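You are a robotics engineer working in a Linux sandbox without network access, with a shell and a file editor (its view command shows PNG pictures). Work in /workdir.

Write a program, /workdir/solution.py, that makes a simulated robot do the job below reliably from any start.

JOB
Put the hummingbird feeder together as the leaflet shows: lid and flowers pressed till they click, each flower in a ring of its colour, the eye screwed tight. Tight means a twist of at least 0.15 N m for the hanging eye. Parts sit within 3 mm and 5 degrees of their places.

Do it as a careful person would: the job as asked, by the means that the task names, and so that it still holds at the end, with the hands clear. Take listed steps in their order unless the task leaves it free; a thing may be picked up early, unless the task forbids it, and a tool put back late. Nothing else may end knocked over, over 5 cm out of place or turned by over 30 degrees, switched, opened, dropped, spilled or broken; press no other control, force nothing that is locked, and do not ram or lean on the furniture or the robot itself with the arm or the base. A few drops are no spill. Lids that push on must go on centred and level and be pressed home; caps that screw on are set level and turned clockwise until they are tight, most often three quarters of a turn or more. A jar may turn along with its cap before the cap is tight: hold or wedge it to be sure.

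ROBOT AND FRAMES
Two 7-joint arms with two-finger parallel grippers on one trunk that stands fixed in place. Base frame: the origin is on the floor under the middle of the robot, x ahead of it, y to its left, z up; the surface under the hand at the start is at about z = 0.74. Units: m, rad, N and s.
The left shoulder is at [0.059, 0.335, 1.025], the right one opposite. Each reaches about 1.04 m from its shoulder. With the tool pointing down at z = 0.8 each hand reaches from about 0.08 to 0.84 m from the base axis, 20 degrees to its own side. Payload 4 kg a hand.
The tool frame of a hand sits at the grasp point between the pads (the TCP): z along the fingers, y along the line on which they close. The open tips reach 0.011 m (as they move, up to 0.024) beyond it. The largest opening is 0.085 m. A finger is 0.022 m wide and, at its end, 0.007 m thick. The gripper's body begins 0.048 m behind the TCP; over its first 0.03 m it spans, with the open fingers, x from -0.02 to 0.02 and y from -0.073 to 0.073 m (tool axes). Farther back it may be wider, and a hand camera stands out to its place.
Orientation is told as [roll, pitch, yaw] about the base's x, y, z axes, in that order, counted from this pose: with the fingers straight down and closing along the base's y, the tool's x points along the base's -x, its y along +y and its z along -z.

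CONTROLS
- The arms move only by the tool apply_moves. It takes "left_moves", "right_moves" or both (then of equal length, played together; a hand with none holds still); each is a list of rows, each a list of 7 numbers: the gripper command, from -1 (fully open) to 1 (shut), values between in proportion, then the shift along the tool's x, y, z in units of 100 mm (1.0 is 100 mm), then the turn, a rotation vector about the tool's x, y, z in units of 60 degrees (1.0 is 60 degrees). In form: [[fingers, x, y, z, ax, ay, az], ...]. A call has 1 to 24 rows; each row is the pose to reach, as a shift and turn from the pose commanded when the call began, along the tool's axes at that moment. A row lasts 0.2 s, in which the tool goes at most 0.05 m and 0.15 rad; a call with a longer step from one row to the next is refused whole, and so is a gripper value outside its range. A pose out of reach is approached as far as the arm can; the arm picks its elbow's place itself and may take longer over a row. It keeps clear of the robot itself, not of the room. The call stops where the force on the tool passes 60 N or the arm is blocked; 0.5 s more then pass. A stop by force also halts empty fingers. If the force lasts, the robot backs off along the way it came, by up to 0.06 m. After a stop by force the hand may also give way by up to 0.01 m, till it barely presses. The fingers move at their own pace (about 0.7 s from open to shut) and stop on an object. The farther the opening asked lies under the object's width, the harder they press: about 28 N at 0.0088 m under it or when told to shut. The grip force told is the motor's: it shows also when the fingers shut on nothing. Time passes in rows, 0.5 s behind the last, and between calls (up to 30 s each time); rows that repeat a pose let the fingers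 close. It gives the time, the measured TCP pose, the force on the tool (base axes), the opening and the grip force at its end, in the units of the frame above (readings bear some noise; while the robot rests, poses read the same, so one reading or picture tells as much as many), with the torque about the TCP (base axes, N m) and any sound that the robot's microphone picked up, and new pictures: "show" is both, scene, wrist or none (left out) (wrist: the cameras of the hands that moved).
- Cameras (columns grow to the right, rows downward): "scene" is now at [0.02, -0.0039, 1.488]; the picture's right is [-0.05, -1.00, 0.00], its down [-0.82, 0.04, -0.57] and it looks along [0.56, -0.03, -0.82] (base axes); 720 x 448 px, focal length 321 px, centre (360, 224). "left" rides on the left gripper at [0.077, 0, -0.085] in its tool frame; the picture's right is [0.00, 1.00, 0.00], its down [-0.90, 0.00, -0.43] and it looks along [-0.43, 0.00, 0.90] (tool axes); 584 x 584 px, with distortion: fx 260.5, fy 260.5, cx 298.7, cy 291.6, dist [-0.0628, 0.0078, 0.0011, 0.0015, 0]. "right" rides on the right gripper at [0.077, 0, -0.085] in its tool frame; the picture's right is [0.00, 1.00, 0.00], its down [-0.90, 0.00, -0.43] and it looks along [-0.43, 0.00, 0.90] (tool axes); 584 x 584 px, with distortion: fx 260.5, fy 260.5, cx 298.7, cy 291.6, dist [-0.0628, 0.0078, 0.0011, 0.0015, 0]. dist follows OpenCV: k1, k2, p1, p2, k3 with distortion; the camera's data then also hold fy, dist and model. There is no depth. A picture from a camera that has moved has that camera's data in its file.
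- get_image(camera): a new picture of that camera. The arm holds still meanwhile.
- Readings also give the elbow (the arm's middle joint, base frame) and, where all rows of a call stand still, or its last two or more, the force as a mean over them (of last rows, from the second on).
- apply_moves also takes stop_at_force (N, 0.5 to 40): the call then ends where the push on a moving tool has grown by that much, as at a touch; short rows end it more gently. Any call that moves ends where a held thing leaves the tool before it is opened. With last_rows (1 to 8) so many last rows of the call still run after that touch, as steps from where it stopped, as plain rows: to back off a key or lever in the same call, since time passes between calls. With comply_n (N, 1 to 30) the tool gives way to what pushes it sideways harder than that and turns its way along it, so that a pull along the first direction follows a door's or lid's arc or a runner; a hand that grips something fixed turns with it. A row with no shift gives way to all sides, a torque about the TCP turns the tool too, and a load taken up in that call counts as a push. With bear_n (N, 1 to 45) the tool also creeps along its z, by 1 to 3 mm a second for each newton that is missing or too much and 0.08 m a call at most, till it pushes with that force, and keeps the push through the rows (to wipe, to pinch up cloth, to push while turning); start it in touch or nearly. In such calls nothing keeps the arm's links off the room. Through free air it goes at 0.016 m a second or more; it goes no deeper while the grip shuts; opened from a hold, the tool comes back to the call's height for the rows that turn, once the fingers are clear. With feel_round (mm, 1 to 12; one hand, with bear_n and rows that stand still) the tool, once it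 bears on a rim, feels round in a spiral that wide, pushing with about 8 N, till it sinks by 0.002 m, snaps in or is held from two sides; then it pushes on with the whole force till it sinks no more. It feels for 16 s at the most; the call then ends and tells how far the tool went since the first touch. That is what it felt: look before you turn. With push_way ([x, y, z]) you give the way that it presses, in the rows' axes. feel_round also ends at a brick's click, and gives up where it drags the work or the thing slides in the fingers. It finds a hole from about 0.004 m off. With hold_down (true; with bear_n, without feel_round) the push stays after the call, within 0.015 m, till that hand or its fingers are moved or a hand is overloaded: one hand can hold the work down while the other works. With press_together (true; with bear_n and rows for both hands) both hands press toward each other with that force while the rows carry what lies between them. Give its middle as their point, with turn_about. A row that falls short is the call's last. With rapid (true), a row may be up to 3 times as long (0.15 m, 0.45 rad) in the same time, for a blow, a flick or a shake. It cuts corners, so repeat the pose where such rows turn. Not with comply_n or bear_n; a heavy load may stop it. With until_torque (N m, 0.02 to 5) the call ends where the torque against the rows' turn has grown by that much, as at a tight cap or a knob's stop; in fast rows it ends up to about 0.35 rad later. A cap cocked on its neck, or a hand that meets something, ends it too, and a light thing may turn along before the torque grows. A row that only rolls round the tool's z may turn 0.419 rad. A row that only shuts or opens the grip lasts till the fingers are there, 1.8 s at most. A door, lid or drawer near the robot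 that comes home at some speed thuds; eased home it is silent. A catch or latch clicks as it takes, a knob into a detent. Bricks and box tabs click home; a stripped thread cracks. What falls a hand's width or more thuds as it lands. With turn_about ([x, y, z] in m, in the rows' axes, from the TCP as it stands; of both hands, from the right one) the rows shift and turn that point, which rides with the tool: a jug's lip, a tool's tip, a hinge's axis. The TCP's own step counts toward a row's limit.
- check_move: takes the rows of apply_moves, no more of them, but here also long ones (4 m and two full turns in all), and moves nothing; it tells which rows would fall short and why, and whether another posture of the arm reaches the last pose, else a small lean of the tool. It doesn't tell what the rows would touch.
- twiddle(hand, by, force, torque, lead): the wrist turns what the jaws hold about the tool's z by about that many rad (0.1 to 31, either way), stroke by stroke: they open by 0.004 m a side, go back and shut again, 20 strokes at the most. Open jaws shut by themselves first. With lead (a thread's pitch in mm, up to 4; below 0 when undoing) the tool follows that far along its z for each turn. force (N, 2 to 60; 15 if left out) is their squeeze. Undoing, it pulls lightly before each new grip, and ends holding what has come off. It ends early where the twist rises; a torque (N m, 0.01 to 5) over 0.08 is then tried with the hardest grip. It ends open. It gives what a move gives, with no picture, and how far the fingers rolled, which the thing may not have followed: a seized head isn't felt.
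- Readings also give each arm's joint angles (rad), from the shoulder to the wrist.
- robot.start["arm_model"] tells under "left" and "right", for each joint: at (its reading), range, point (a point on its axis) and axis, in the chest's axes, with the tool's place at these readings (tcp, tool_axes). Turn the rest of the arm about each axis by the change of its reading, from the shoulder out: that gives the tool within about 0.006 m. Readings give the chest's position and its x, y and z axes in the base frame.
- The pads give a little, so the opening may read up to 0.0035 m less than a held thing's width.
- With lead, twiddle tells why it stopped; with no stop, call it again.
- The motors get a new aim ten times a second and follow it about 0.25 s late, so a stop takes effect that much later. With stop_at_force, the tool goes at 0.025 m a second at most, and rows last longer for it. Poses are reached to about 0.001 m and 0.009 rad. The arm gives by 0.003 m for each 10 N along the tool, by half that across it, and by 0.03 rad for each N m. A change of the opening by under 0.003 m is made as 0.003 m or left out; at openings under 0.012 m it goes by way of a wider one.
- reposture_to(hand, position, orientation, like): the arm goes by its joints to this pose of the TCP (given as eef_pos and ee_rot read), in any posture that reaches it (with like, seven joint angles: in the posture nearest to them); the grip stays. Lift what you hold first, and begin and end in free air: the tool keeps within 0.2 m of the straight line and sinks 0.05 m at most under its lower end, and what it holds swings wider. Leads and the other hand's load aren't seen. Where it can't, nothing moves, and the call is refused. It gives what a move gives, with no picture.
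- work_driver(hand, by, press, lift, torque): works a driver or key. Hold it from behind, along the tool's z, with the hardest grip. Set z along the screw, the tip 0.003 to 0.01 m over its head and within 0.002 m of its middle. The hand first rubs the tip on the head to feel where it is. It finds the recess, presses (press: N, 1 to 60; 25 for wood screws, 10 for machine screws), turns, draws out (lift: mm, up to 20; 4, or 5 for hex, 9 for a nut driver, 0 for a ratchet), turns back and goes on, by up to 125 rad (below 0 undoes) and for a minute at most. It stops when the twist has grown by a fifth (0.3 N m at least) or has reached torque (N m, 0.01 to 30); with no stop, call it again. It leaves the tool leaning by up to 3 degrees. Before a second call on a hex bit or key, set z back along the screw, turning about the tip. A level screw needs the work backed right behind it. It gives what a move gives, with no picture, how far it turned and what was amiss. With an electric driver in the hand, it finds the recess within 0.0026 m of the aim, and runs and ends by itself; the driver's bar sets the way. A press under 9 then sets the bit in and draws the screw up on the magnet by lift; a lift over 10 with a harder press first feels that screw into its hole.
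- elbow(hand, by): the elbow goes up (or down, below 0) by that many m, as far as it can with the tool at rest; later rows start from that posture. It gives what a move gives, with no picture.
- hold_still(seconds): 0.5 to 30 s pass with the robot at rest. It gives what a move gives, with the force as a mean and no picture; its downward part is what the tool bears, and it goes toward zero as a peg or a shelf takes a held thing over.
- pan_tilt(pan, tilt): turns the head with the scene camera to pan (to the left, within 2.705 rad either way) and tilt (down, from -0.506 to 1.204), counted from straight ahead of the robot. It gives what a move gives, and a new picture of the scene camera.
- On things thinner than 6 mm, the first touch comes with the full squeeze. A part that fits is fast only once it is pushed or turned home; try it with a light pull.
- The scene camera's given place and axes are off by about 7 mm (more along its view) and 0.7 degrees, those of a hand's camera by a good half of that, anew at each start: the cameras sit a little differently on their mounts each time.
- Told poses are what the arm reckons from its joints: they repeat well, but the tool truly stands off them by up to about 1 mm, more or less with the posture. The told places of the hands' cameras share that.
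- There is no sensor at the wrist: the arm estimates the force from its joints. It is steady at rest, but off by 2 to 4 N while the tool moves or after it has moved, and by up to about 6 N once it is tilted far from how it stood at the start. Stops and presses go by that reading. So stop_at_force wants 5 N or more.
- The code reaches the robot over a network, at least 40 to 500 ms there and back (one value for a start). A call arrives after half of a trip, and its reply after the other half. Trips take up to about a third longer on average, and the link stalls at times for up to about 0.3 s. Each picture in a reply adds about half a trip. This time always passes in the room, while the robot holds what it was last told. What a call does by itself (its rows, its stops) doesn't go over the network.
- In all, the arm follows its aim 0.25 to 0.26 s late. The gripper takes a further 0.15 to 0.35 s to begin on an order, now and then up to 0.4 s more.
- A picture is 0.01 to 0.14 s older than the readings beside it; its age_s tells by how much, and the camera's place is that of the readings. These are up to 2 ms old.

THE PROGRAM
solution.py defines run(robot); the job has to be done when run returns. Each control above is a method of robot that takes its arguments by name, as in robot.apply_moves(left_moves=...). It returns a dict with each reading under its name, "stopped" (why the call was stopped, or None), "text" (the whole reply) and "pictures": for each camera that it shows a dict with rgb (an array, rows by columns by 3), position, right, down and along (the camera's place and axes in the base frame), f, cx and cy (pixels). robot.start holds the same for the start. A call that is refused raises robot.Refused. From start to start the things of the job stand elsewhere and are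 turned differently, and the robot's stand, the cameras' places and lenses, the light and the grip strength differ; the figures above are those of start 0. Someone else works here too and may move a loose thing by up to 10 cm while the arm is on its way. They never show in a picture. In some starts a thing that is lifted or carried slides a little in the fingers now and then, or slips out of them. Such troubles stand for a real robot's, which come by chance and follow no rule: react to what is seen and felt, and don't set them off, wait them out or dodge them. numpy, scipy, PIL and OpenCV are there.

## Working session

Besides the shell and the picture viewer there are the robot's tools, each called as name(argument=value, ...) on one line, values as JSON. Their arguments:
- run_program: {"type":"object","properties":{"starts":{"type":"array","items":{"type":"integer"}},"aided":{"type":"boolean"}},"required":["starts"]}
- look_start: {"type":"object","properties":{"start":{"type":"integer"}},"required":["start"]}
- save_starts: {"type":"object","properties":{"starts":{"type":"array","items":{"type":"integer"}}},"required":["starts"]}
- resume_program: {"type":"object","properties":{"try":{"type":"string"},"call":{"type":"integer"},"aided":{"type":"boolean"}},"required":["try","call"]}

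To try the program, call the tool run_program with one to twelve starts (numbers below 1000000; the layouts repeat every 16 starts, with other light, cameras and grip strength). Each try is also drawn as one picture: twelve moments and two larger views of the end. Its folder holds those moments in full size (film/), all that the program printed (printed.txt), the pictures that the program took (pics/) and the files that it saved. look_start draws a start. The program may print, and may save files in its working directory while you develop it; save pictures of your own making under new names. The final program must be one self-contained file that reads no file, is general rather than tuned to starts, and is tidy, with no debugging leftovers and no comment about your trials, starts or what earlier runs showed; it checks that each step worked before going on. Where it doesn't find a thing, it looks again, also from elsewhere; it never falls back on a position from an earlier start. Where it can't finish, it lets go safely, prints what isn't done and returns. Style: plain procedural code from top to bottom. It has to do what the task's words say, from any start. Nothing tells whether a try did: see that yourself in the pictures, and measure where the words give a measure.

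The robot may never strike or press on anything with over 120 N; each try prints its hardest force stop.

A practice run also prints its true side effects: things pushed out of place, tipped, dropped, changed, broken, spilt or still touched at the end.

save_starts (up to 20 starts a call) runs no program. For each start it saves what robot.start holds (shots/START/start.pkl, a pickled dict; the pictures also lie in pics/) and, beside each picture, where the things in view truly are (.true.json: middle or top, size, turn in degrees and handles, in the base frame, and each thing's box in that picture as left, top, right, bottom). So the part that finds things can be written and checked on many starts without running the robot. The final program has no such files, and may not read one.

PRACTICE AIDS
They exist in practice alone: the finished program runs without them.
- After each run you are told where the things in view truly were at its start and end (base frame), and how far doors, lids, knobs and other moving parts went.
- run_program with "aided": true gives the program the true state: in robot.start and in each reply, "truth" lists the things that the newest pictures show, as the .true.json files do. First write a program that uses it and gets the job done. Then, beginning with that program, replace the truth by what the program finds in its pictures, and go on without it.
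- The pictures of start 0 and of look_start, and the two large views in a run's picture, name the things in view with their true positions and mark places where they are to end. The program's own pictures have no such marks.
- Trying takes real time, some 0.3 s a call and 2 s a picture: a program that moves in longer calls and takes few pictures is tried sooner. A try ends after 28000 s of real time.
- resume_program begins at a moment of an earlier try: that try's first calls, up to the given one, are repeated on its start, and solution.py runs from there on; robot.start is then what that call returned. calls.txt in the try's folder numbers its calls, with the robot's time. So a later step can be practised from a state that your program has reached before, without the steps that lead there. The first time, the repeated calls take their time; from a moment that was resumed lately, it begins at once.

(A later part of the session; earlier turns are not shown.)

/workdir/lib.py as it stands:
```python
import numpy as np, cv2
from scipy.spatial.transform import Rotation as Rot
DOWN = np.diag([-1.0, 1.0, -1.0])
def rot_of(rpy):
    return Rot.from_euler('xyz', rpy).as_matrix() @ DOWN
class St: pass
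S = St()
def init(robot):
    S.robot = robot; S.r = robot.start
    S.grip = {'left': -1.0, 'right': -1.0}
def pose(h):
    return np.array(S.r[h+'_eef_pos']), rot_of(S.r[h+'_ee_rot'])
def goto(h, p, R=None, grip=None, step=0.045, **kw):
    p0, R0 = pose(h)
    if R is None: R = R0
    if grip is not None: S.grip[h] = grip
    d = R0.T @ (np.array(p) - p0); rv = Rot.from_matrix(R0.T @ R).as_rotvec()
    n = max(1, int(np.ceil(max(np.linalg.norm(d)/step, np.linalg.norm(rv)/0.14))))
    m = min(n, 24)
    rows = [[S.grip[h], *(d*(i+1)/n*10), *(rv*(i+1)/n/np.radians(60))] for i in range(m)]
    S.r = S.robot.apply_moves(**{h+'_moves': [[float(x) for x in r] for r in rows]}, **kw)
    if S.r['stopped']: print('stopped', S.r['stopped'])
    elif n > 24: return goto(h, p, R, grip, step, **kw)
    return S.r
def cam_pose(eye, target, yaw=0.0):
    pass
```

View /workdir/pics/c0.png

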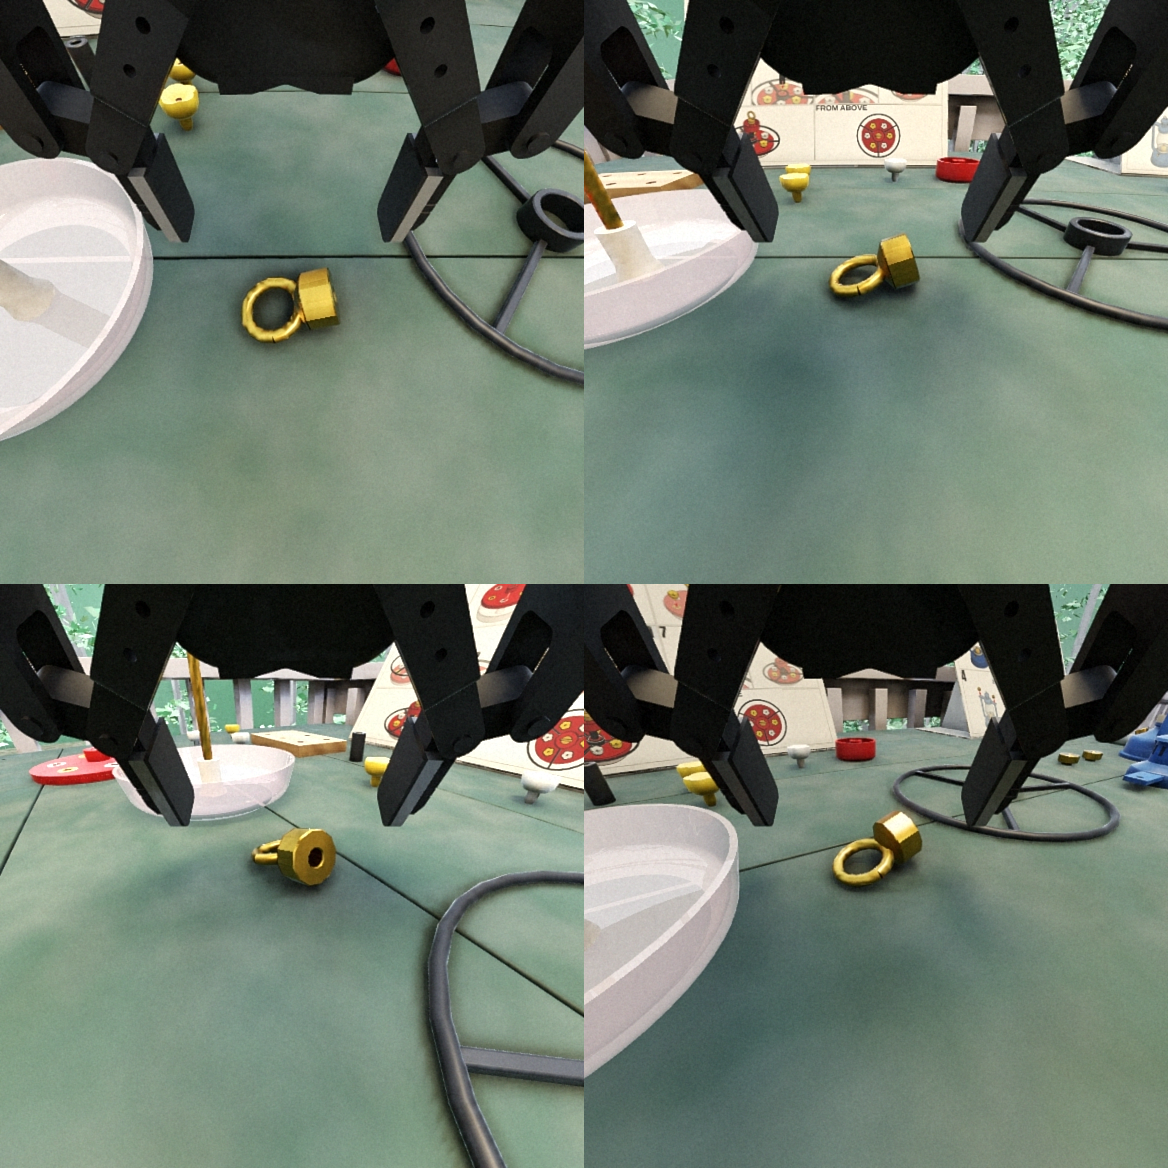

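View /workdir/pics/c1.png

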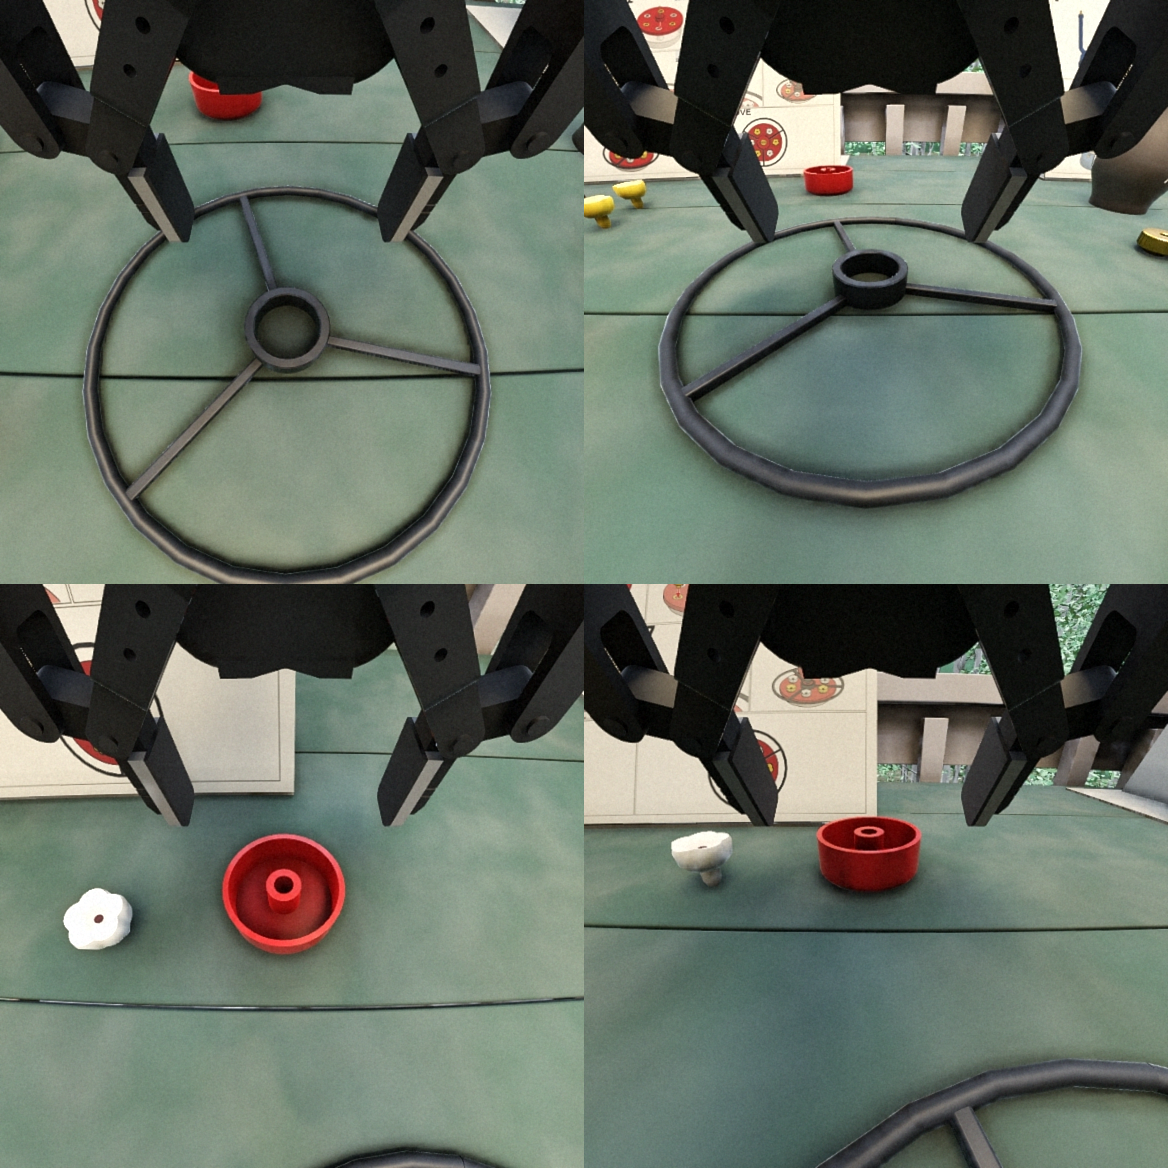

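View /workdir/pics/c2.png

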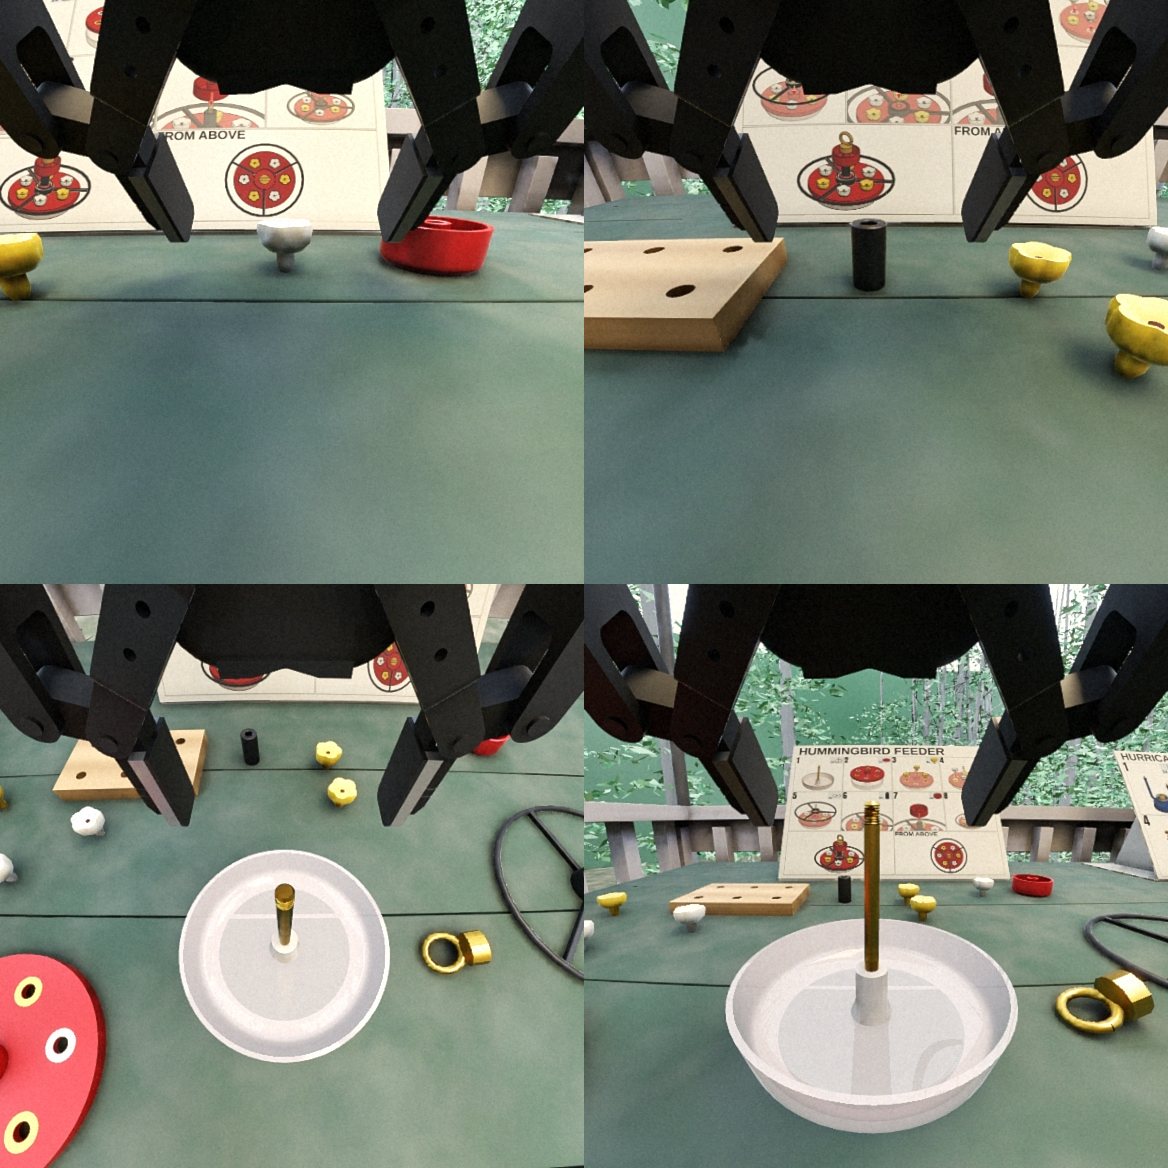

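View /workdir/pics/c3.png

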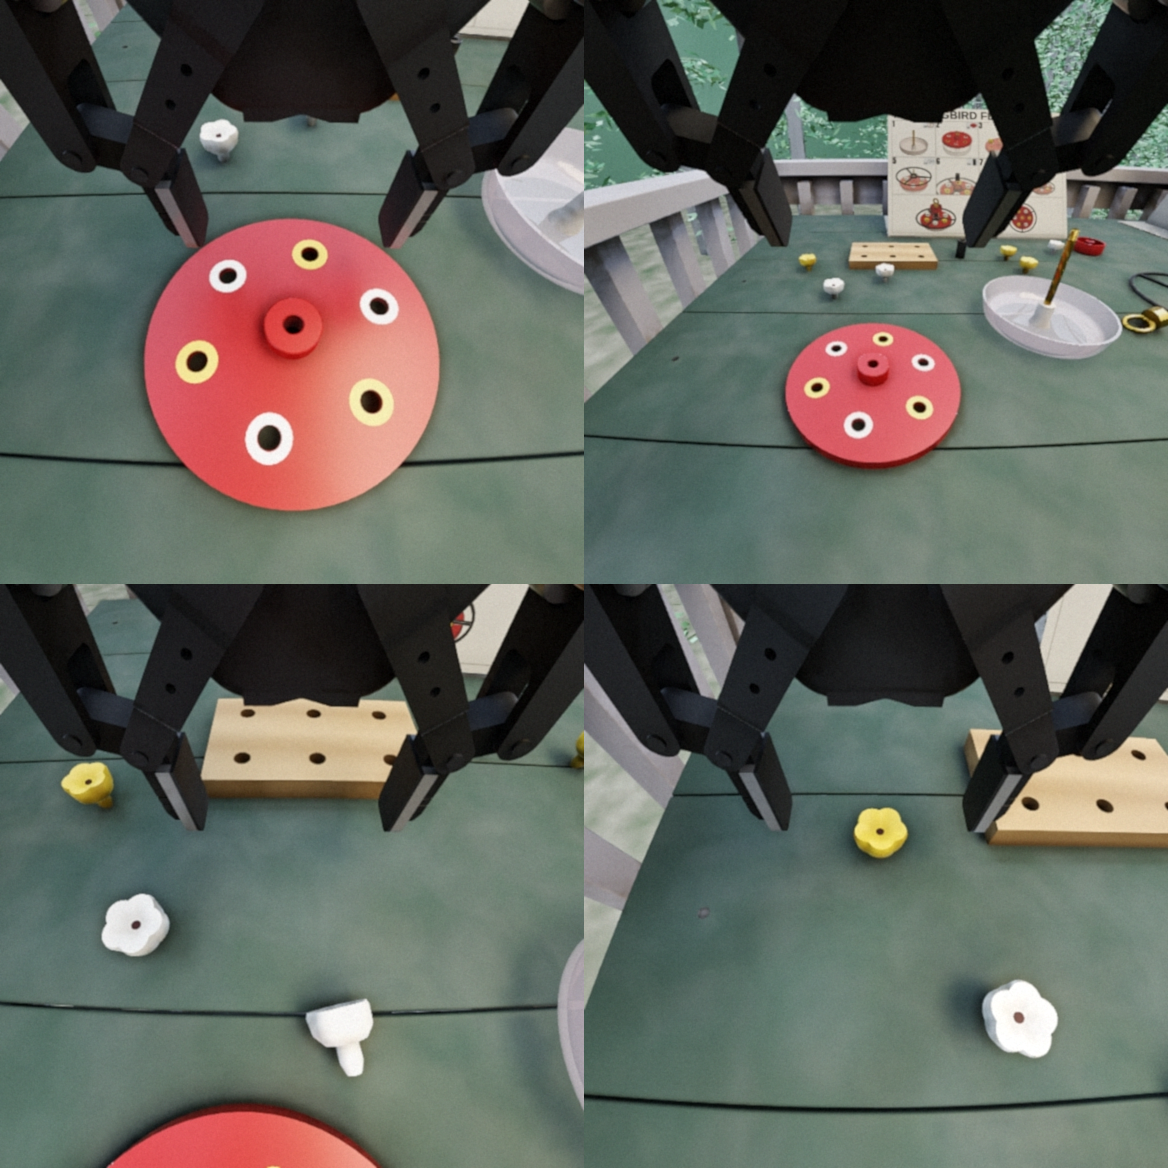

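```bash
cd /workdir; cat > solution.py <<'EOF'
exec(open('/workdir/lib.py').read())
import pickle
LOG=[]
def snap(h,tag):
    r=S.robot.get_image(camera=h)
    LOG.append(dict(tag=tag,h=h,pic=r['pictures'][h],pose=pose(h),w=S.r[h+'_gripper_width'],q=S.r[h+'_joint angles'],truth=r.get('truth')))
    return r
def view(h,target,pitch,yaw,off,name):
    R=rot_of([0,pitch,yaw])
    p=np.array(target)-R@np.array(off)
    goto(h,p,R)
    r=snap(h,name)
def run(robot):
    init(robot)
    T={t['name']:t for t in robot.start['truth']}
    lid=np.array(T['red feeder lid']['centre'])
    goto('right',[0.45,-0.45,1.05])
    for h in ['left','right']:
        s=1 if h=='left' else 1
        for pitch,yaw,off in [(0,0,[0.02,0,0.17]),(0,-0.8,[0.02,0,0.15]),(0,0.8,[0.02,0,0.15]),(0.5,0.8,[0.0,0,0.13]),(0.5,0,[0.0,0,0.08]),(0,0,[0.02,0,0.05]),(-0.4,0,[0.02,0,0.08]),(0,0,[0.08,0.0,0.09]),(0,0,[0.02,0.0,0.2])]:
            view(h,lid,pitch,yaw,off,'lid')
        for g in [0,1,-1]:
            S.grip[h]=g
            S.r=robot.apply_moves(**{h+'_moves':[[g,0,0,0,0,0,0]]})
            snap(h,'fingers')
        print(S.r['text'])
        goto(h,[0.4,0.6 if h=='left' else -0.45,1.05])
    pickle.dump(LOG,open('log.pkl','wb'))
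EOF
```

```text
(no output)
```

run_program(starts=[7,8,11], aided=true)

```text
start 7: the program ran to its end; ended at 67 s after 51 calls; force stops 0; side effects: none; picture: runs/005_start7/film.png
truly, at the start (base frame, m): feeder dish middle [0.555, -0.04, 0.8], turned -90.0 degrees; perch ring middle [0.382, -0.26, 0.746], turned 113.0 degrees; spacer tube middle [0.755, -0.145, 0.757], turned 150.0 degrees; ant moat middle [0.695, 0.037, 0.752], turned -13.0 degrees; red feeder lid middle [0.376, 0.124, 0.752], turned 2.0 degrees; yellow feeder flower middle [0.781, 0.058, 0.752], turned -83.0 degrees; white feeder flower middle [0.677, -0.056, 0.752], turned 116.0 degrees; yellow feeder flower middle [0.52, 0.115, 0.752], turned -107.0 degrees; white feeder flower middle [0.593, 0.095, 0.752], turned 87.0 degrees; yellow feeder flower middle [0.696, 0.277, 0.752], turned 16.0 degrees; white feeder flower middle [0.704, -0.122, 0.752], turned -179.0 degrees; hanging eye middle [0.731, -0.251, 0.749], turned -167.0 degrees; flower rack middle [0.71, 0.17, 0.748], turned -90.0 degrees
truly, at the end (base frame, m): feeder dish middle [0.555, -0.04, 0.8], turned -90.0 degrees; perch ring middle [0.382, -0.26, 0.746], turned 113.0 degrees; spacer tube middle [0.755, -0.145, 0.757], turned 150.0 degrees; ant moat middle [0.695, 0.037, 0.752], turned -13.0 degrees; red feeder lid middle [0.376, 0.124, 0.752], turned 2.0 degrees; yellow feeder flower middle [0.781, 0.058, 0.752], turned -83.0 degrees; white feeder flower middle [0.677, -0.056, 0.752], turned 116.0 degrees; yellow feeder flower middle [0.52, 0.115, 0.752], turned -107.0 degrees; white feeder flower middle [0.593, 0.095, 0.752], turned 87.0 degrees; yellow feeder flower middle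 [0.696, 0.277, 0.752], turned 16.0 degrees; white feeder flower middle [0.704, -0.122, 0.752], turned -179.0 degrees; hanging eye middle [0.731, -0.251, 0.749], turned -167.0 degrees; lamp crown middle [0.5, -0.525, 0.776], turned -90.0 degrees; thumb nut middle [0.6, -0.5, 0.747], turned -90.0 degrees; thumb nut middle [0.6, -0.57, 0.747], turned -90.0 degrees; lamp tank middle [0.55, -0.72, 0.831], turned -90.0 degrees
clock: 28.2
left_eef_pos: [0.3954, 0.1246, 0.9513]
left_ee_rot: [0.001, 0.005, -0.004]
left_ft_force: [-0.3, -0.1, -0.9]
left_mean force: [-0.29, -0.11, -0.88]
left_ft_torque: [0.08, -0.22, -0.09]
left_gripper_width: 0.0851
left_grasp_force: 0.0
left_joint angles: [0.075, 0.38, -0.634, 1.799, 0.253, 1.051, 2.342]
left_elbow: [0.2121, 0.325, 1.4171]
right_eef_pos: [0.4504, -0.4502, 1.0504]
right_ee_rot: [-0.003, 0.002, 0.005]
right_ft_force: [-1.0, 2.1, -0.1]
right_mean force: [-1.02, 2.05, -0.09]
right_ft_torque: [-0.29, 0.03, -0.05]
right_gripper_width: 0.0851
right_grasp_force: 0.0
right_joint angles: [-1.026, 0.435, -1.086, 1.534, 0.391, 1.408, 3.061]
right_elbow: [0.142, -0.4819, 1.4089]
left joints allow a turn about the tool's z of: [1.745, -6.283]
chest position: [-0.0, 0.0, 1.0249]
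chest axes: [[1.0, 0.0, 0.0], [0.0, 1.0, 0.0], [0.0, 0.0, 1.0]]
head pan, tilt: [-0.157, 0.958]
clock: 62.1
left_eef_pos: [0.401, 0.5984, 1.052]
left_ee_rot: [0.006, 0.003, -0.003]
left_ft_force: [0.6, -0.2, 1.7]
left_mean force: [0.6, -0.27, 1.65]
left_ft_torque: [-0.03, -0.02, 0.0]
left_gripper_width: 0.0851
left_grasp_force: 0.1
left_joint angles: [-1.422, 0.81, -1.616, 1.445, 0.82, 1.695, 3.058]
left_elbow: [0.0919, 0.629, 1.3189]
right_eef_pos: [0.3962, 0.1236, 0.9526]
right_ee_rot: [0.002, 0.001, 0.003]
right_ft_force: [-0.7, 0.1, 0.0]
right_mean force: [-0.73, 0.05, -0.05]
right_ft_torque: [-0.03, 0.05, -0.03]
right_gripper_width: 0.0851
right_grasp_force: 0.1
right_joint angles: [0.489, 0.885, -1.023, 1.162, 0.726, 1.449, 1.747]
right_elbow: [0.3481, -0.1861, 1.2948]
right joints allow a turn about the tool's z of: [5.76, -1.396]
chest position: [-0.0, 0.0, 1.0249]
chest axes: [[1.0, 0.0, 0.0], [0.0, 1.0, 0.0], [0.0, 0.0, 1.0]]
head pan, tilt: [-0.157, 0.958]

start 8: the program ran to its end; ended at 63 s after 51 calls; force stops 0; side effects: none; picture: runs/005_start8/film.png
truly, at the start (base frame, m): feeder dish middle [0.529, -0.051, 0.8], turned -92.0 degrees; perch ring middle [0.525, -0.3, 0.746], turned -97.0 degrees; spacer tube middle [0.721, -0.264, 0.757], turned 94.0 degrees; ant moat middle [0.704, -0.375, 0.752], turned 118.0 degrees; red feeder lid middle [0.434, 0.133, 0.752], turned 167.0 degrees; yellow feeder flower middle [0.731, 0.312, 0.752], turned -4.0 degrees; white feeder flower middle [0.688, -0.038, 0.752], turned -165.0 degrees; yellow feeder flower middle [0.815, 0.213, 0.752], turned 110.0 degrees; white feeder flower middle [0.767, -0.136, 0.752], turned 163.0 degrees; yellow feeder flower middle [0.686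, 0.051, 0.752], turned 60.0 degrees; white feeder flower middle [0.61, 0.224, 0.752], turned -26.0 degrees; hanging eye middle [0.699, -0.16, 0.749], turned -105.0 degrees; flower rack middle [0.71, 0.17, 0.748], turned -90.0 degrees; lamp crown middle [0.5, -0.525, 0.776], turned -90.0 degrees; thumb nut middle [0.6, -0.5, 0.747], turned -90.0 degrees
truly, at the end (base frame, m): feeder dish middle [0.529, -0.051, 0.8], turned -92.0 degrees; perch ring middle [0.525, -0.3, 0.746], turned -97.0 degrees; spacer tube middle [0.721, -0.264, 0.757], turned 94.0 degrees; ant moat middle [0.704, -0.375, 0.752], turned 118.0 degrees; red feeder lid middle [0.434, 0.133, 0.752], turned 167.0 degrees; yellow feeder flower middle [0.731, 0.312, 0.752], turned -4.0 degrees; white feeder flower middle [0.688, -0.038, 0.752], turned -165.0 degrees; yellow feeder flower middle [0.815, 0.213, 0.752], turned 110.0 degrees; white feeder flower middle [0.767, -0.136, 0.752], turned 163.0 degrees; yellow feeder flower middle [0.686, 0.051, 0.752], turned 60.0 degrees; white feeder flower middle [0.61, 0.224, 0.752], turned -26.0 degrees; hanging eye middle [0.699, -0.16, 0.749], turned -105.0 degrees; lamp crown middle [0.5, -0.525, 0.776], turned -90.0 degrees; thumb nut middle [0.6, -0.5, 0.747], turned -90.0 degrees; thumb nut middle [0.6, -0.57, 0.747], turned -90.0 degrees; lamp tank middle [0.55, -0.72, 0.831], turned -90.0 degrees
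clock: 26.1
left_eef_pos: [0.4538, 0.132, 0.9518]
left_ee_rot: [0.005, -0.003, -0.002]
left_ft_force: [-0.1, -1.6, 0.5]
left_mean force: [-0.17, -1.51, 0.53]
left_ft_torque: [0.23, -0.05, -0.04]
left_gripper_width: 0.0853
left_grasp_force: 0.0
left_joint angles: [0.028, 0.487, -0.651, 1.653, 0.328, 1.114, 2.374]
left_elbow: [0.2529, 0.3311, 1.399]
right_eef_pos: [0.4507, -0.4491, 1.0499]
right_ee_rot: [0.002, 0.0, -0.002]
right_ft_force: [0.1, 0.1, 0.5]
right_mean force: [0.11, 0.02, 0.43]
right_ft_torque: [0.0, -0.21, 0.07]
right_gripper_width: 0.0853
right_grasp_force: 0.1
right_joint angles: [-1.098, 0.529, -1.283, 1.534, 0.508, 1.459, 2.936]
right_elbow: [0.145, -0.5189, 1.3911]
left joints allow a turn about the tool's z of: [1.396, -6.283]
chest position: [-0.0001, -0.0001, 1.025]
chest axes: [[1.0, 0.0, 0.0], [0.0, 1.0, 0.0], [0.0, 0.0, 1.0]]
head pan, tilt: [-0.248, 1.03]
clock: 58.7
left_eef_pos: [0.3998, 0.5995, 1.0493]
left_ee_rot: [0.004, 0.0, 0.003]
left_ft_force: [-0.4, 0.0, -0.9]
left_mean force: [-0.41, 0.01, -0.92]
left_ft_torque: [0.21, -0.04, -0.06]
left_gripper_width: 0.0853
left_grasp_force: 0.1
left_joint angles: [-1.435, 0.808, -1.613, 1.457, 0.817, 1.679, 3.056]
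left_elbow: [0.089, 0.6291, 1.32]
right_eef_pos: [0.4541, 0.1327, 0.9516]
right_ee_rot: [-0.002, -0.002, 0.002]
right_ft_force: [0.4, -0.4, 0.4]
right_mean force: [0.21, -0.58, 0.42]
right_ft_torque: [0.09, -0.06, 0.11]
right_gripper_width: 0.0849
right_grasp_force: 0.1
right_joint angles: [0.482, 1.031, -1.173, 0.944, 0.916, 1.604, 1.819]
right_elbow: [0.3821, -0.1718, 1.2462]
right joints allow a turn about the tool's z of: [5.411, -1.222]
chest position: [-0.0001, -0.0001, 1.025]
chest axes: [[1.0, 0.0, 0.0], [0.0, 1.0, 0.0], [0.0, 0.0, 1.0]]
head pan, tilt: [-0.248, 1.03]

start 11: the program ran to its end; ended at 63 s after 51 calls; force stops 0; side effects: none; picture: runs/005_start11/film.png
truly, at the start (base frame, m): feeder dish middle [0.438, -0.022, 0.8], turned -72.0 degrees; perch ring middle [0.489, -0.25, 0.746], turned 99.0 degrees; spacer tube middle [0.613, -0.049, 0.757], turned 5.0 degrees; ant moat middle [0.747, -0.043, 0.752], turned 101.0 degrees; red feeder lid middle [0.506, 0.19, 0.752], turned 179.0 degrees; yellow feeder flower middle [0.678, 0.372, 0.752], turned 70.0 degrees; white feeder flower middle [0.575, 0.346, 0.752], turned -176.0 degrees; yellow feeder flower middle [0.617, 0.0, 0.752], turned -55.0 degrees; white feeder flower middle [0.802, 0.231, 0.752], turned -22.0 degrees; yellow feeder flower middle [0.688, 0.058, 0.752], turned 65.0 degrees; white feeder flower middle [0.677, -0.001, 0.752], turned 152.0 degrees; hanging eye middle [0.763, -0.218, 0.749], turned 105.0 degrees; flower rack middle [0.71, 0.17, 0.748], turned -90.0 degrees; thumb nut middle [0.6, -0.5, 0.747], turned -90.0 degrees; lamp crown middle [0.5, -0.525, 0.776], turned -90.0 degrees
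truly, at the end (base frame, m): feeder dish middle [0.438, -0.022, 0.8], turned -72.0 degrees; perch ring middle [0.489, -0.25, 0.746], turned 99.0 degrees; spacer tube middle [0.613, -0.049, 0.757], turned 5.0 degrees; ant moat middle [0.747, -0.043, 0.752], turned 101.0 degrees; red feeder lid middle [0.506, 0.19, 0.752], turned 179.0 degrees; yellow feeder flower middle [0.678, 0.372, 0.752], turned 70.0 degrees; white feeder flower middle [0.575, 0.346, 0.752], turned -176.0 degrees; yellow feeder flower middle [0.617, 0.0, 0.752], turned -55.0 degrees; white feeder flower middle [0.802, 0.231, 0.752], turned -22.0 degrees; yellow feeder flower middle [0.688, 0.058, 0.752], turned 65.0 degrees; white feeder flower middle [0.677, -0.001, 0.752], turned 152.0 degrees; hanging eye middle [0.763, -0.218, 0.749], turned 105.0 degrees; lamp crown middle [0.5, -0.525, 0.776], turned -90.0 degrees; thumb nut middle [0.6, -0.5, 0.747], turned -90.0 degrees; thumb nut middle [0.6, -0.57, 0.747], turned -90.0 degrees; sooty cracked globe middle [0.71, -0.56, 0.795], turned -90.0 degrees
clock: 27.3
left_eef_pos: [0.5259, 0.19, 0.9523]
left_ee_rot: [-0.002, 0.0, -0.004]
left_ft_force: [-1.0, -0.9, 0.5]
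left_mean force: [-1.04, -0.88, 0.54]
left_ft_torque: [0.22, -0.2, 0.03]
left_gripper_width: 0.0853
left_grasp_force: 0.0
left_joint angles: [-0.234, 0.672, -0.909, 1.485, 0.543, 1.251, 2.402]
left_elbow: [0.309, 0.397, 1.3569]
right_eef_pos: [0.4498, -0.4499, 1.0502]
right_ee_rot: [0.0, 0.0, 0.0]
right_ft_force: [0.3, -0.7, -3.8]
right_mean force: [0.24, -0.66, -3.78]
right_ft_torque: [0.1, 0.29, 0.0]
right_gripper_width: 0.0853
right_grasp_force: 0.1
right_joint angles: [-1.026, 0.431, -1.08, 1.536, 0.384, 1.405, 3.061]
right_elbow: [0.141, -0.4811, 1.4091]
left joints allow a turn about the tool's z of: [1.047, -6.283]
chest position: [-0.0, -0.0002, 1.0248]
chest axes: [[1.0, 0.0, 0.0], [0.0, 1.0, 0.0], [0.0, 0.0, 1.0]]
head pan, tilt: [-0.148, 0.958]
clock: 57.8
left_eef_pos: [0.3971, 0.5998, 1.0501]
left_ee_rot: [-0.002, 0.0, -0.004]
left_ft_force: [-0.8, -0.9, -0.5]
left_mean force: [-0.76, -0.92, -0.53]
left_ft_torque: [0.12, -0.11, -0.01]
left_gripper_width: 0.0853
left_grasp_force: 0.0
left_joint angles: [-1.442, 0.817, -1.63, 1.457, 0.822, 1.689, 3.058]
left_elbow: [0.0868, 0.632, 1.317]
right_eef_pos: [0.5251, 0.1893, 0.9519]
right_ee_rot: [0.0, -0.007, 0.0]
right_ft_force: [0.8, 0.5, -2.8]
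right_mean force: [0.8, 0.52, -2.82]
right_ft_torque: [-0.01, 0.28, -0.08]
right_gripper_width: 0.0853
right_grasp_force: 0.1
right_joint angles: [0.831, 1.239, -0.707, 0.045, 0.702, 1.862, 2.281]
right_elbow: [0.3319, -0.0419, 1.166]
right joints allow a turn about the tool's z of: [0.0, 0.0]
chest position: [-0.0, -0.0002, 1.0248]
chest axes: [[1.0, 0.0, 0.0], [0.0, 1.0, 0.0], [0.0, 0.0, 1.0]]
head pan, tilt: [-0.148, 0.958]
```

```bash
cd /workdir; ls runs/005_start7 | head; cat > cam.py <<'EOF'
import numpy as np, cv2, pickle
from scipy.spatial.transform import Rotation as Rot
from scipy.optimize import least_squares
from scipy.ndimage import map_coordinates
def cam(pic, fix=np.zeros(6)):
    C=np.column_stack([pic['right'],pic['down'],pic['along']]); u,_,vt=np.linalg.svd(C); C=u@vt
    return dict(p=np.array(pic['position'])+C@fix[:3], C=C@Rot.from_rotvec(fix[3:6]).as_matrix(), f=np.array([pic['f'],pic.get('fy',pic['f'])]), c=np.array([pic['cx'],pic['cy']]), k=np.array(pic.get('dist',np.zeros(5))), rgb=pic['rgb'])
def project(c,P):
    q=(np.asarray(P)-c['p'])@c['C']; x=q[...,0]/q[...,2]; y=q[...,1]/q[...,2]
    k1,k2,p1,p2,k3=c['k']; r=x*x+y*y; g=1+r*(k1+r*(k2+r*k3))
    return np.stack([x*g+2*p1*x*y+p2*(r+2*x*x), y*g+p1*(r+2*y*y)+2*p2*x*y],-1)*c['f']+c['c']
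def rays(c,uv):
    uv=np.asarray(uv,float); K=np.array([[c['f'][0],0,c['c'][0]],[0,c['f'][1],c['c'][1]],[0,0,1]])
    n=cv2.undistortPointsIter(uv.reshape(-1,1,2),K,c['k'],None,None,(cv2.TERM_CRITERIA_COUNT,20,0)).reshape(-1,2)
    d=np.column_stack([n,np.ones(len(n))])@c['C'].T
    return d.reshape(uv.shape[:-1]+(3,))
def onplane(c,uv,z):
    d=rays(c,uv); return c['p']+d*((z-c['p'][2])/d[...,2])[...,None]
def topview(c,ctr,half,res):
    n=int(round(half/res)); g=np.arange(-n,n+1)*res
    P=np.stack(np.broadcast_arrays(ctr[0]-g[:,None],ctr[1]-g[None,:],ctr[2]),-1)
    uv=project(c,P).astype(np.float32)
    return cv2.remap(c['rgb'],uv[...,0],uv[...,1],cv2.INTER_CUBIC),P
def circle(ctr,r,n=48):
    a=np.arange(n)*2*np.pi/n
    return np.asarray(ctr)+r*np.column_stack([np.cos(a),np.sin(a),0*a])
EOF
cat > /tmp/cal.py <<'EOF'
import sys; sys.path.insert(0,'/workdir')
from cam import *
np.set_printoptions(precision=2,suppress=True,linewidth=150)
for s in [7,8,11]:
    L=pickle.load(open(f'runs/005_start{s}/log.pkl','rb'))
    import json
    lid=[t for t in json.load(open(f'shots/{s}/pics/000_scene.true.json'))['things'] if t['name']=='red feeder lid'][0]
    for h in ['left','right']:
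        obs=[]
        for e in L:
            if e['h']!=h or e['tag']!='lid': continue
            c=cam(e['pic'])
            im,P=topview(c,[*lid['centre'][:2],0.75],0.09,0.00025)
            g=im[...,1].astype(float); r=im[...,0].astype(float)
            m=((g>0.75*r)&(r>120)).astype(np.uint8)
            cs,hi=cv2.findContours(m,cv2.RETR_CCOMP,cv2.CHAIN_APPROX_NONE)
            for k,cc in enumerate(cs):
                a=cv2.contourArea(cc)*0.25**2
                if hi[0][k][3]<0 and 200<a<400 and len(cc)>20:
                    (x,y),(a1,a2),_=cv2.fitEllipse(cc)
                    if max(a1,a2)/min(a1,a2)>1.1: continue
                    X=np.array([lid['centre'][0]+0.09-y*0.00025,lid['centre'][1]+0.09-x*0.00025,0.75])
                    ang=np.degrees(np.arctan2(*(X[:2]-lid['centre'][:2])[::-1]))-lid['yaw']
                    if abs(np.linalg.norm(X[:2]-lid['centre'][:2])-0.05)>0.015: continue
                    obs.append((e['pic'],project(c,X),ang,(a1+a2)/8,im[int(y),int(x)+26]))
        a0=np.degrees(np.angle(np.mean([np.exp(6j*np.radians(o[2])) for o in obs])))/6
        idx=[int(round((o[2]-a0)/60))%6 for o in obs]
        def res(x,full):
            out=[]
            for o,i in zip(obs,idx):
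                c=cam(o[0],x[:6]/1000)
                if full: c['f']=c['f']*(1+x[11]/1000); c['c']=c['c']+x[12:14]
                a=np.radians(x[9]+60*i)
                out.append(project(c,x[6:9]/1000+x[10]/1000*np.array([np.cos(a),np.sin(a),0]))-o[1])
            return np.concatenate(out)
        for full in [0,1]:
            x0=np.r_[np.zeros(6),lid['centre'][0]*1000,lid['centre'][1]*1000,750,lid['yaw']+a0,50,[0,0,0] if full else []]
            r=least_squares(res,x0,args=(full,))
            print(s,h,len(obs),'a0',round(a0,1),r.x,'rms',np.sqrt(np.mean(r.fun**2)).round(3),lid['centre'],lid['yaw'],np.median([o[3] for o in obs]))
    print([(i,o[4]) for o,i in zip(obs[:6],idx)])
EOF
python3 /tmp/cal.py
```

```text
calls.txt
film
film.png
log.pkl
pics
printed.txt
solution.py
7 left 50 a0 0.8 [ -3.94   0.54  -2.06   2.87  -6.58   4.41 375.72 123.09 751.96   2.5   49.96] rms 0.209 [0.376, 0.124, 0.752] 2.0 21.410193920135498
7 left 50 a0 0.8 [ -3.95   0.68  -2.52   3.81  -7.78   4.31 375.72 123.08 751.99   2.49  49.92   3.38  -0.35  -0.03] rms 0.206 [0.376, 0.124, 0.752] 2.0 21.410193920135498
7 right 45 a0 0.5 [ -1.38  -0.24   2.2    4.66  -1.65  -2.14 375.35 124.83 751.02   2.7   50.06] rms 0.531 [0.376, 0.124, 0.752] 2.0 21.97011375427246
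7 right 45 a0 0.5 [ -1.29  -0.62   2.92   6.52 -17.61  -3.02 375.31 124.85 750.94   2.66  50.18  -6.07  -4.16  -1.02] rms 0.516 [0.376, 0.124, 0.752] 2.0 21.97011375427246
[(3, array([255, 255, 253], dtype=uint8)), (2, array([255, 254, 193], dtype=uint8)), (1, array([255, 255, 255], dtype=uint8)), (0, array([255, 255, 215], dtype=uint8)), (3, array([255, 253, 249], dtype=uint8)), (2, array([254, 244, 179], dtype=uint8))]
8 left 39 a0 -1.8 [ -2.12  -3.83  -3.46   0.7    4.4   10.82 434.05 131.96 751.81 166.34  49.81] rms 0.337 [0.434, 0.133, 0.752] 167.0 20.887391090393066
8 left 39 a0 -1.8 [ -2.33  -3.42  -5.2    2.04  -6.3    9.85 434.02 131.9  751.81 166.36  49.73  10.59  -3.11   0.3 ] rms 0.318 [0.434, 0.133, 0.752] 167.0 20.887391090393066
8 right 42 a0 -1.3 [ -3.53  -0.68  -7.     5.24   5.42  -6.11 433.06 132.97 750.26 166.73  49.95] rms 0.116 [0.434, 0.133, 0.752] 167.0 20.831475734710693
8 right 42 a0 -1.3 [ -3.44  -0.82  -6.4    8.63   6.28  -6.13 433.07 133.01 750.31 166.73  49.96  -2.64   0.29  -1.1 ] rms 0.107 [0.434, 0.133, 0.752] 167.0 20.831475734710693
[(0, array([255, 255, 202], dtype=uint8)), (5, array([254, 254, 254], dtype=uint8)), (4, array([255, 255, 187], dtype=uint8)), (3, array([254, 255, 255], dtype=uint8)), (5, array([255, 255, 255], dtype=uint8)), (4, array([255, 255, 200], dtype=uint8))]
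11 left 40 a0 0.4 [ -1.25  -0.84   8.94  -0.52  -5.61  -2.45 507.22 190.34 751.45 179.5   49.84] rms 0.136 [0.506, 0.19, 0.752] 179.0 22.031574726104736
11 left 40 a0 0.4 [ -1.32  -0.5    7.95  -2.28  -8.33  -2.81 507.23 190.32 751.42 179.5   49.79   5.63  -0.81   0.94] rms 0.125 [0.506, 0.19, 0.752] 179.0 22.031574726104736
11 right 54 a0 0.5 [ -6.25   2.22  -3.21   3.92  -3.8    5.15 506.46 189.5  752.37 179.19  49.99] rms 0.089 [0.506, 0.19, 0.752] 179.0 21.06449317932129
11 right 54 a0 0.5 [ -6.22   2.12  -2.9    3.07  -6.46   5.06 506.46 189.51 752.4  179.18  50.04  -3.16  -0.67   0.03] rms 0.083 [0.506, 0.19, 0.752] 179.0 21.06449317932129
[(0, array([251, 242, 180], dtype=uint8)), (1, array([255, 246, 245], dtype=uint8)), (5, array([248, 244, 244], dtype=uint8)), (2, array([255, 248, 196], dtype=uint8)), (4, array([248, 247, 184], dtype=uint8)), (3, array([245, 239, 239], dtype=uint8))]
```

```bash
cd /workdir; cat > solution.py <<'EOF'
exec(open('/workdir/lib.py').read())
import pickle
LOG=[]
def snap(h,tag):
    S.robot.hold_still(seconds=0.5)
    r=S.robot.get_image(camera=h)
    LOG.append(dict(tag=tag,h=h,pic=r['pictures'][h],pose=pose(h),w=S.r[h+'_gripper_width'],q=S.r[h+'_joint angles'],truth=r.get('truth')))
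    return r
def view(h,target,pitch,yaw,off,name):
    R=rot_of([0,pitch,yaw])
    p=np.array(target)-R@np.array(off)
    p0,_=pose(h)
    if np.linalg.norm(p0[:2]-p[:2])>0.09:
        goto(h,[p0[0],p0[1],max(p0[2],0.91)])
        goto(h,[p[0],p[1],max(p[2],0.91)],R)
    goto(h,p,R)
    r=snap(h,name)
def run(robot):
    init(robot)
    T={t['name']:t['centre'] for t in robot.start['truth']}
    goto('left',[0.45,0.5,1.05])
    h='right'
    e=T['hanging eye']
    view(h,e,0.0,0,[0.03,0,0.03],'eye')
    view(h,e,-0.5,0,[0.01,0,0.035],'eye')
    view(h,e,-0.6,0.26,[0.01,0,0.035],'eye')
    view(h,e,-0.3,1.0,[0.01,0,0.035],'eye')
    e=T['ant moat']
    view(h,e,-0.2,0,[0.03,0,0.04],'moat')
    view(h,e,-0.6,0,[0.0,0,0.045],'moat')
    e=T['spacer tube']
    view(h,e,0,0,[0.06,0,0.04],'spacer')
    view(h,e,-0.5,0.6,[0.0,0,0.04],'spacer')
    e=[0.688,0.058,0.752]
    view(h,e,-0.2,0.5,[0.03,0,0.04],'flower')
    view(h,e,-0.7,0.5,[0.0,0,0.035],'flower')
    e=T['perch ring']
    view(h,e,0,0,[0.04,0,0.04],'perch')
    view(h,e,-0.5,0,[0.01,0,0.04],'perch')
    e=T['feeder dish'][:2]+[0.85]
    view(h,e,0,0,[0.04,0,0.03],'dish')
    view(h,e,-0.9,0,[0.0,0,0.035],'dish')
    goto('right',[0.45,-0.1,1.05],DOWN)
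    goto('right',[0.45,-0.4,1.05],DOWN)
    e=T['red feeder lid']
    view('left',e,0,0,[0.04,0,0.04],'lid')
    view('left',e,-0.5,0,[0.0,0,0.04],'lid')
    pickle.dump(LOG,open('log.pkl','wb'))
EOF
```

```text
(no output)
```

run_program(starts=[11], aided=true)

```text
start 11: the program ran to its end; ended at 84 s after 63 calls; force stops 0; side effects: none; picture: runs/006_start11/film.png
truly, at the start (base frame, m): feeder dish middle [0.438, -0.022, 0.8], turned -72.0 degrees; perch ring middle [0.489, -0.25, 0.746], turned 99.0 degrees; spacer tube middle [0.613, -0.049, 0.757], turned 5.0 degrees; ant moat middle [0.747, -0.043, 0.752], turned 101.0 degrees; red feeder lid middle [0.506, 0.19, 0.752], turned 179.0 degrees; yellow feeder flower middle [0.678, 0.372, 0.752], turned 70.0 degrees; white feeder flower middle [0.575, 0.346, 0.752], turned -176.0 degrees; yellow feeder flower middle [0.617, 0.0, 0.752], turned -55.0 degrees; white feeder flower middle [0.802, 0.231, 0.752], turned -22.0 degrees; yellow feeder flower middle [0.688, 0.058, 0.752], turned 65.0 degrees; white feeder flower middle [0.677, -0.001, 0.752], turned 152.0 degrees; hanging eye middle [0.763, -0.218, 0.749], turned 105.0 degrees; flower rack middle [0.71, 0.17, 0.748], turned -90.0 degrees; thumb nut middle [0.6, -0.5, 0.747], turned -90.0 degrees; lamp crown middle [0.5, -0.525, 0.776], turned -90.0 degrees
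truly, at the end (base frame, m): feeder dish middle [0.438, -0.022, 0.8], turned -72.0 degrees; perch ring middle [0.489, -0.25, 0.746], turned 99.0 degrees; spacer tube middle [0.613, -0.049, 0.757], turned 5.0 degrees; ant moat middle [0.747, -0.043, 0.752], turned 101.0 degrees; red feeder lid middle [0.506, 0.19, 0.752], turned 179.0 degrees; yellow feeder flower middle [0.678, 0.372, 0.752], turned 70.0 degrees; white feeder flower middle [0.575, 0.346, 0.752], turned -176.0 degrees; yellow feeder flower middle [0.617, 0.0, 0.752], turned -55.0 degrees; white feeder flower middle [0.802, 0.231, 0.752], turned -22.0 degrees; yellow feeder flower middle [0.688, 0.058, 0.752], turned 65.0 degrees; white feeder flower middle [0.68, -0.011, 0.749], turned 153.0 degrees; hanging eye middle [0.763, -0.218, 0.749], turned 105.0 degrees; flower rack middle [0.71, 0.17, 0.748], turned -90.0 degrees; lamp crown middle [0.5, -0.525, 0.776], turned -90.0 degrees; thumb nut middle [0.6, -0.5, 0.747], turned -90.0 degrees; thumb nut middle [0.6, -0.57, 0.747], turned -90.0 degrees
```

```bash
cd /workdir; cat > /tmp/geo.py <<'EOF'
import sys; sys.path.insert(0,'/workdir')
from cam import *
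L=pickle.load(open('runs/006_start11/log.pkl','rb'))
FIX={'right':np.array([-6.25,2.22,-3.21,3.92,-3.8,5.15])/1000,'left':np.array([-1.25,-0.84,8.94,-0.52,-5.61,-2.45])/1000}
C=[cam(e['pic'],FIX[e['h']]) for e in L]
def ortho(c,ctr,half,res=0.0001,horizontal=False):
    """picture of the vertical plane through ctr that faces the camera (or the level plane), with a mm grid"""
    ctr=np.array(ctr); d=ctr-c['p']; d[2]=0; d/=np.linalg.norm(d); r=np.array([d[1],-d[0],0]); up=d if horizontal else np.array([0,0,1.])
    if horizontal: r=np.array([0,-1.,0]); up=np.array([1.,0,0])
    n=int(round(half/res)); g=np.arange(-n,n+1)*res
    P=ctr+g[None,:,None]*r-g[:,None,None]*up
    uv=project(c,P).astype(np.float32)
    im=cv2.remap(c['rgb'],uv[...,0],uv[...,1],cv2.INTER_CUBIC)[...,::-1].copy()
    im=(255*(im/255)**0.75).astype(np.uint8)
    for k in range(-int(half*200),int(half*200)+1):
        x=int(round(n+k*0.005/res))
        for j in range(-int(half*200),int(half*200)+1):
            cv2.drawMarker(im,(x,int(round(n+j*0.005/res))),(255,255,0) if j and k else (255,0,255),cv2.MARKER_CROSS,5)
    return im
if __name__=='__main__':
    ims=[ortho(C[9],[0.688,0.058,0.755],0.025),ortho(C[8],[0.688,0.058,0.765],0.025,horizontal=True),ortho(C[7],[0.613,-0.049,0.76],0.025),ortho(C[6],[0.613,-0.049,0.775],0.025,horizontal=True),ortho(C[13],[0.438,-0.022,0.845],0.025),ortho(C[13],[0.438,-0.022,0.765],0.025)]
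    cv2.imwrite('pics/a.png',np.vstack([np.hstack(ims[:3]),np.hstack(ims[3:])]))
    ims=[ortho(C[0],[0.763,-0.218,0.748],0.03,0.00012,True),ortho(C[2],[0.763,-0.218,0.755],0.03,0.00012),ortho(C[4],[0.747,-0.043,0.764],0.03,0.00012,True),ortho(C[10],[0.489,-0.25,0.754],0.03,0.00012,True),ortho(C[14],[0.507,0.1903,0.764],0.03,0.00012,True),ortho(C[15],[0.507,0.1903,0.755],0.03,0.00012)]
    cv2.imwrite('pics/b.png',np.vstack([np.hstack(ims[:3]),np.hstack(ims[3:])]))
EOF
python3 /tmp/geo.py
```

```text
(no output)
```

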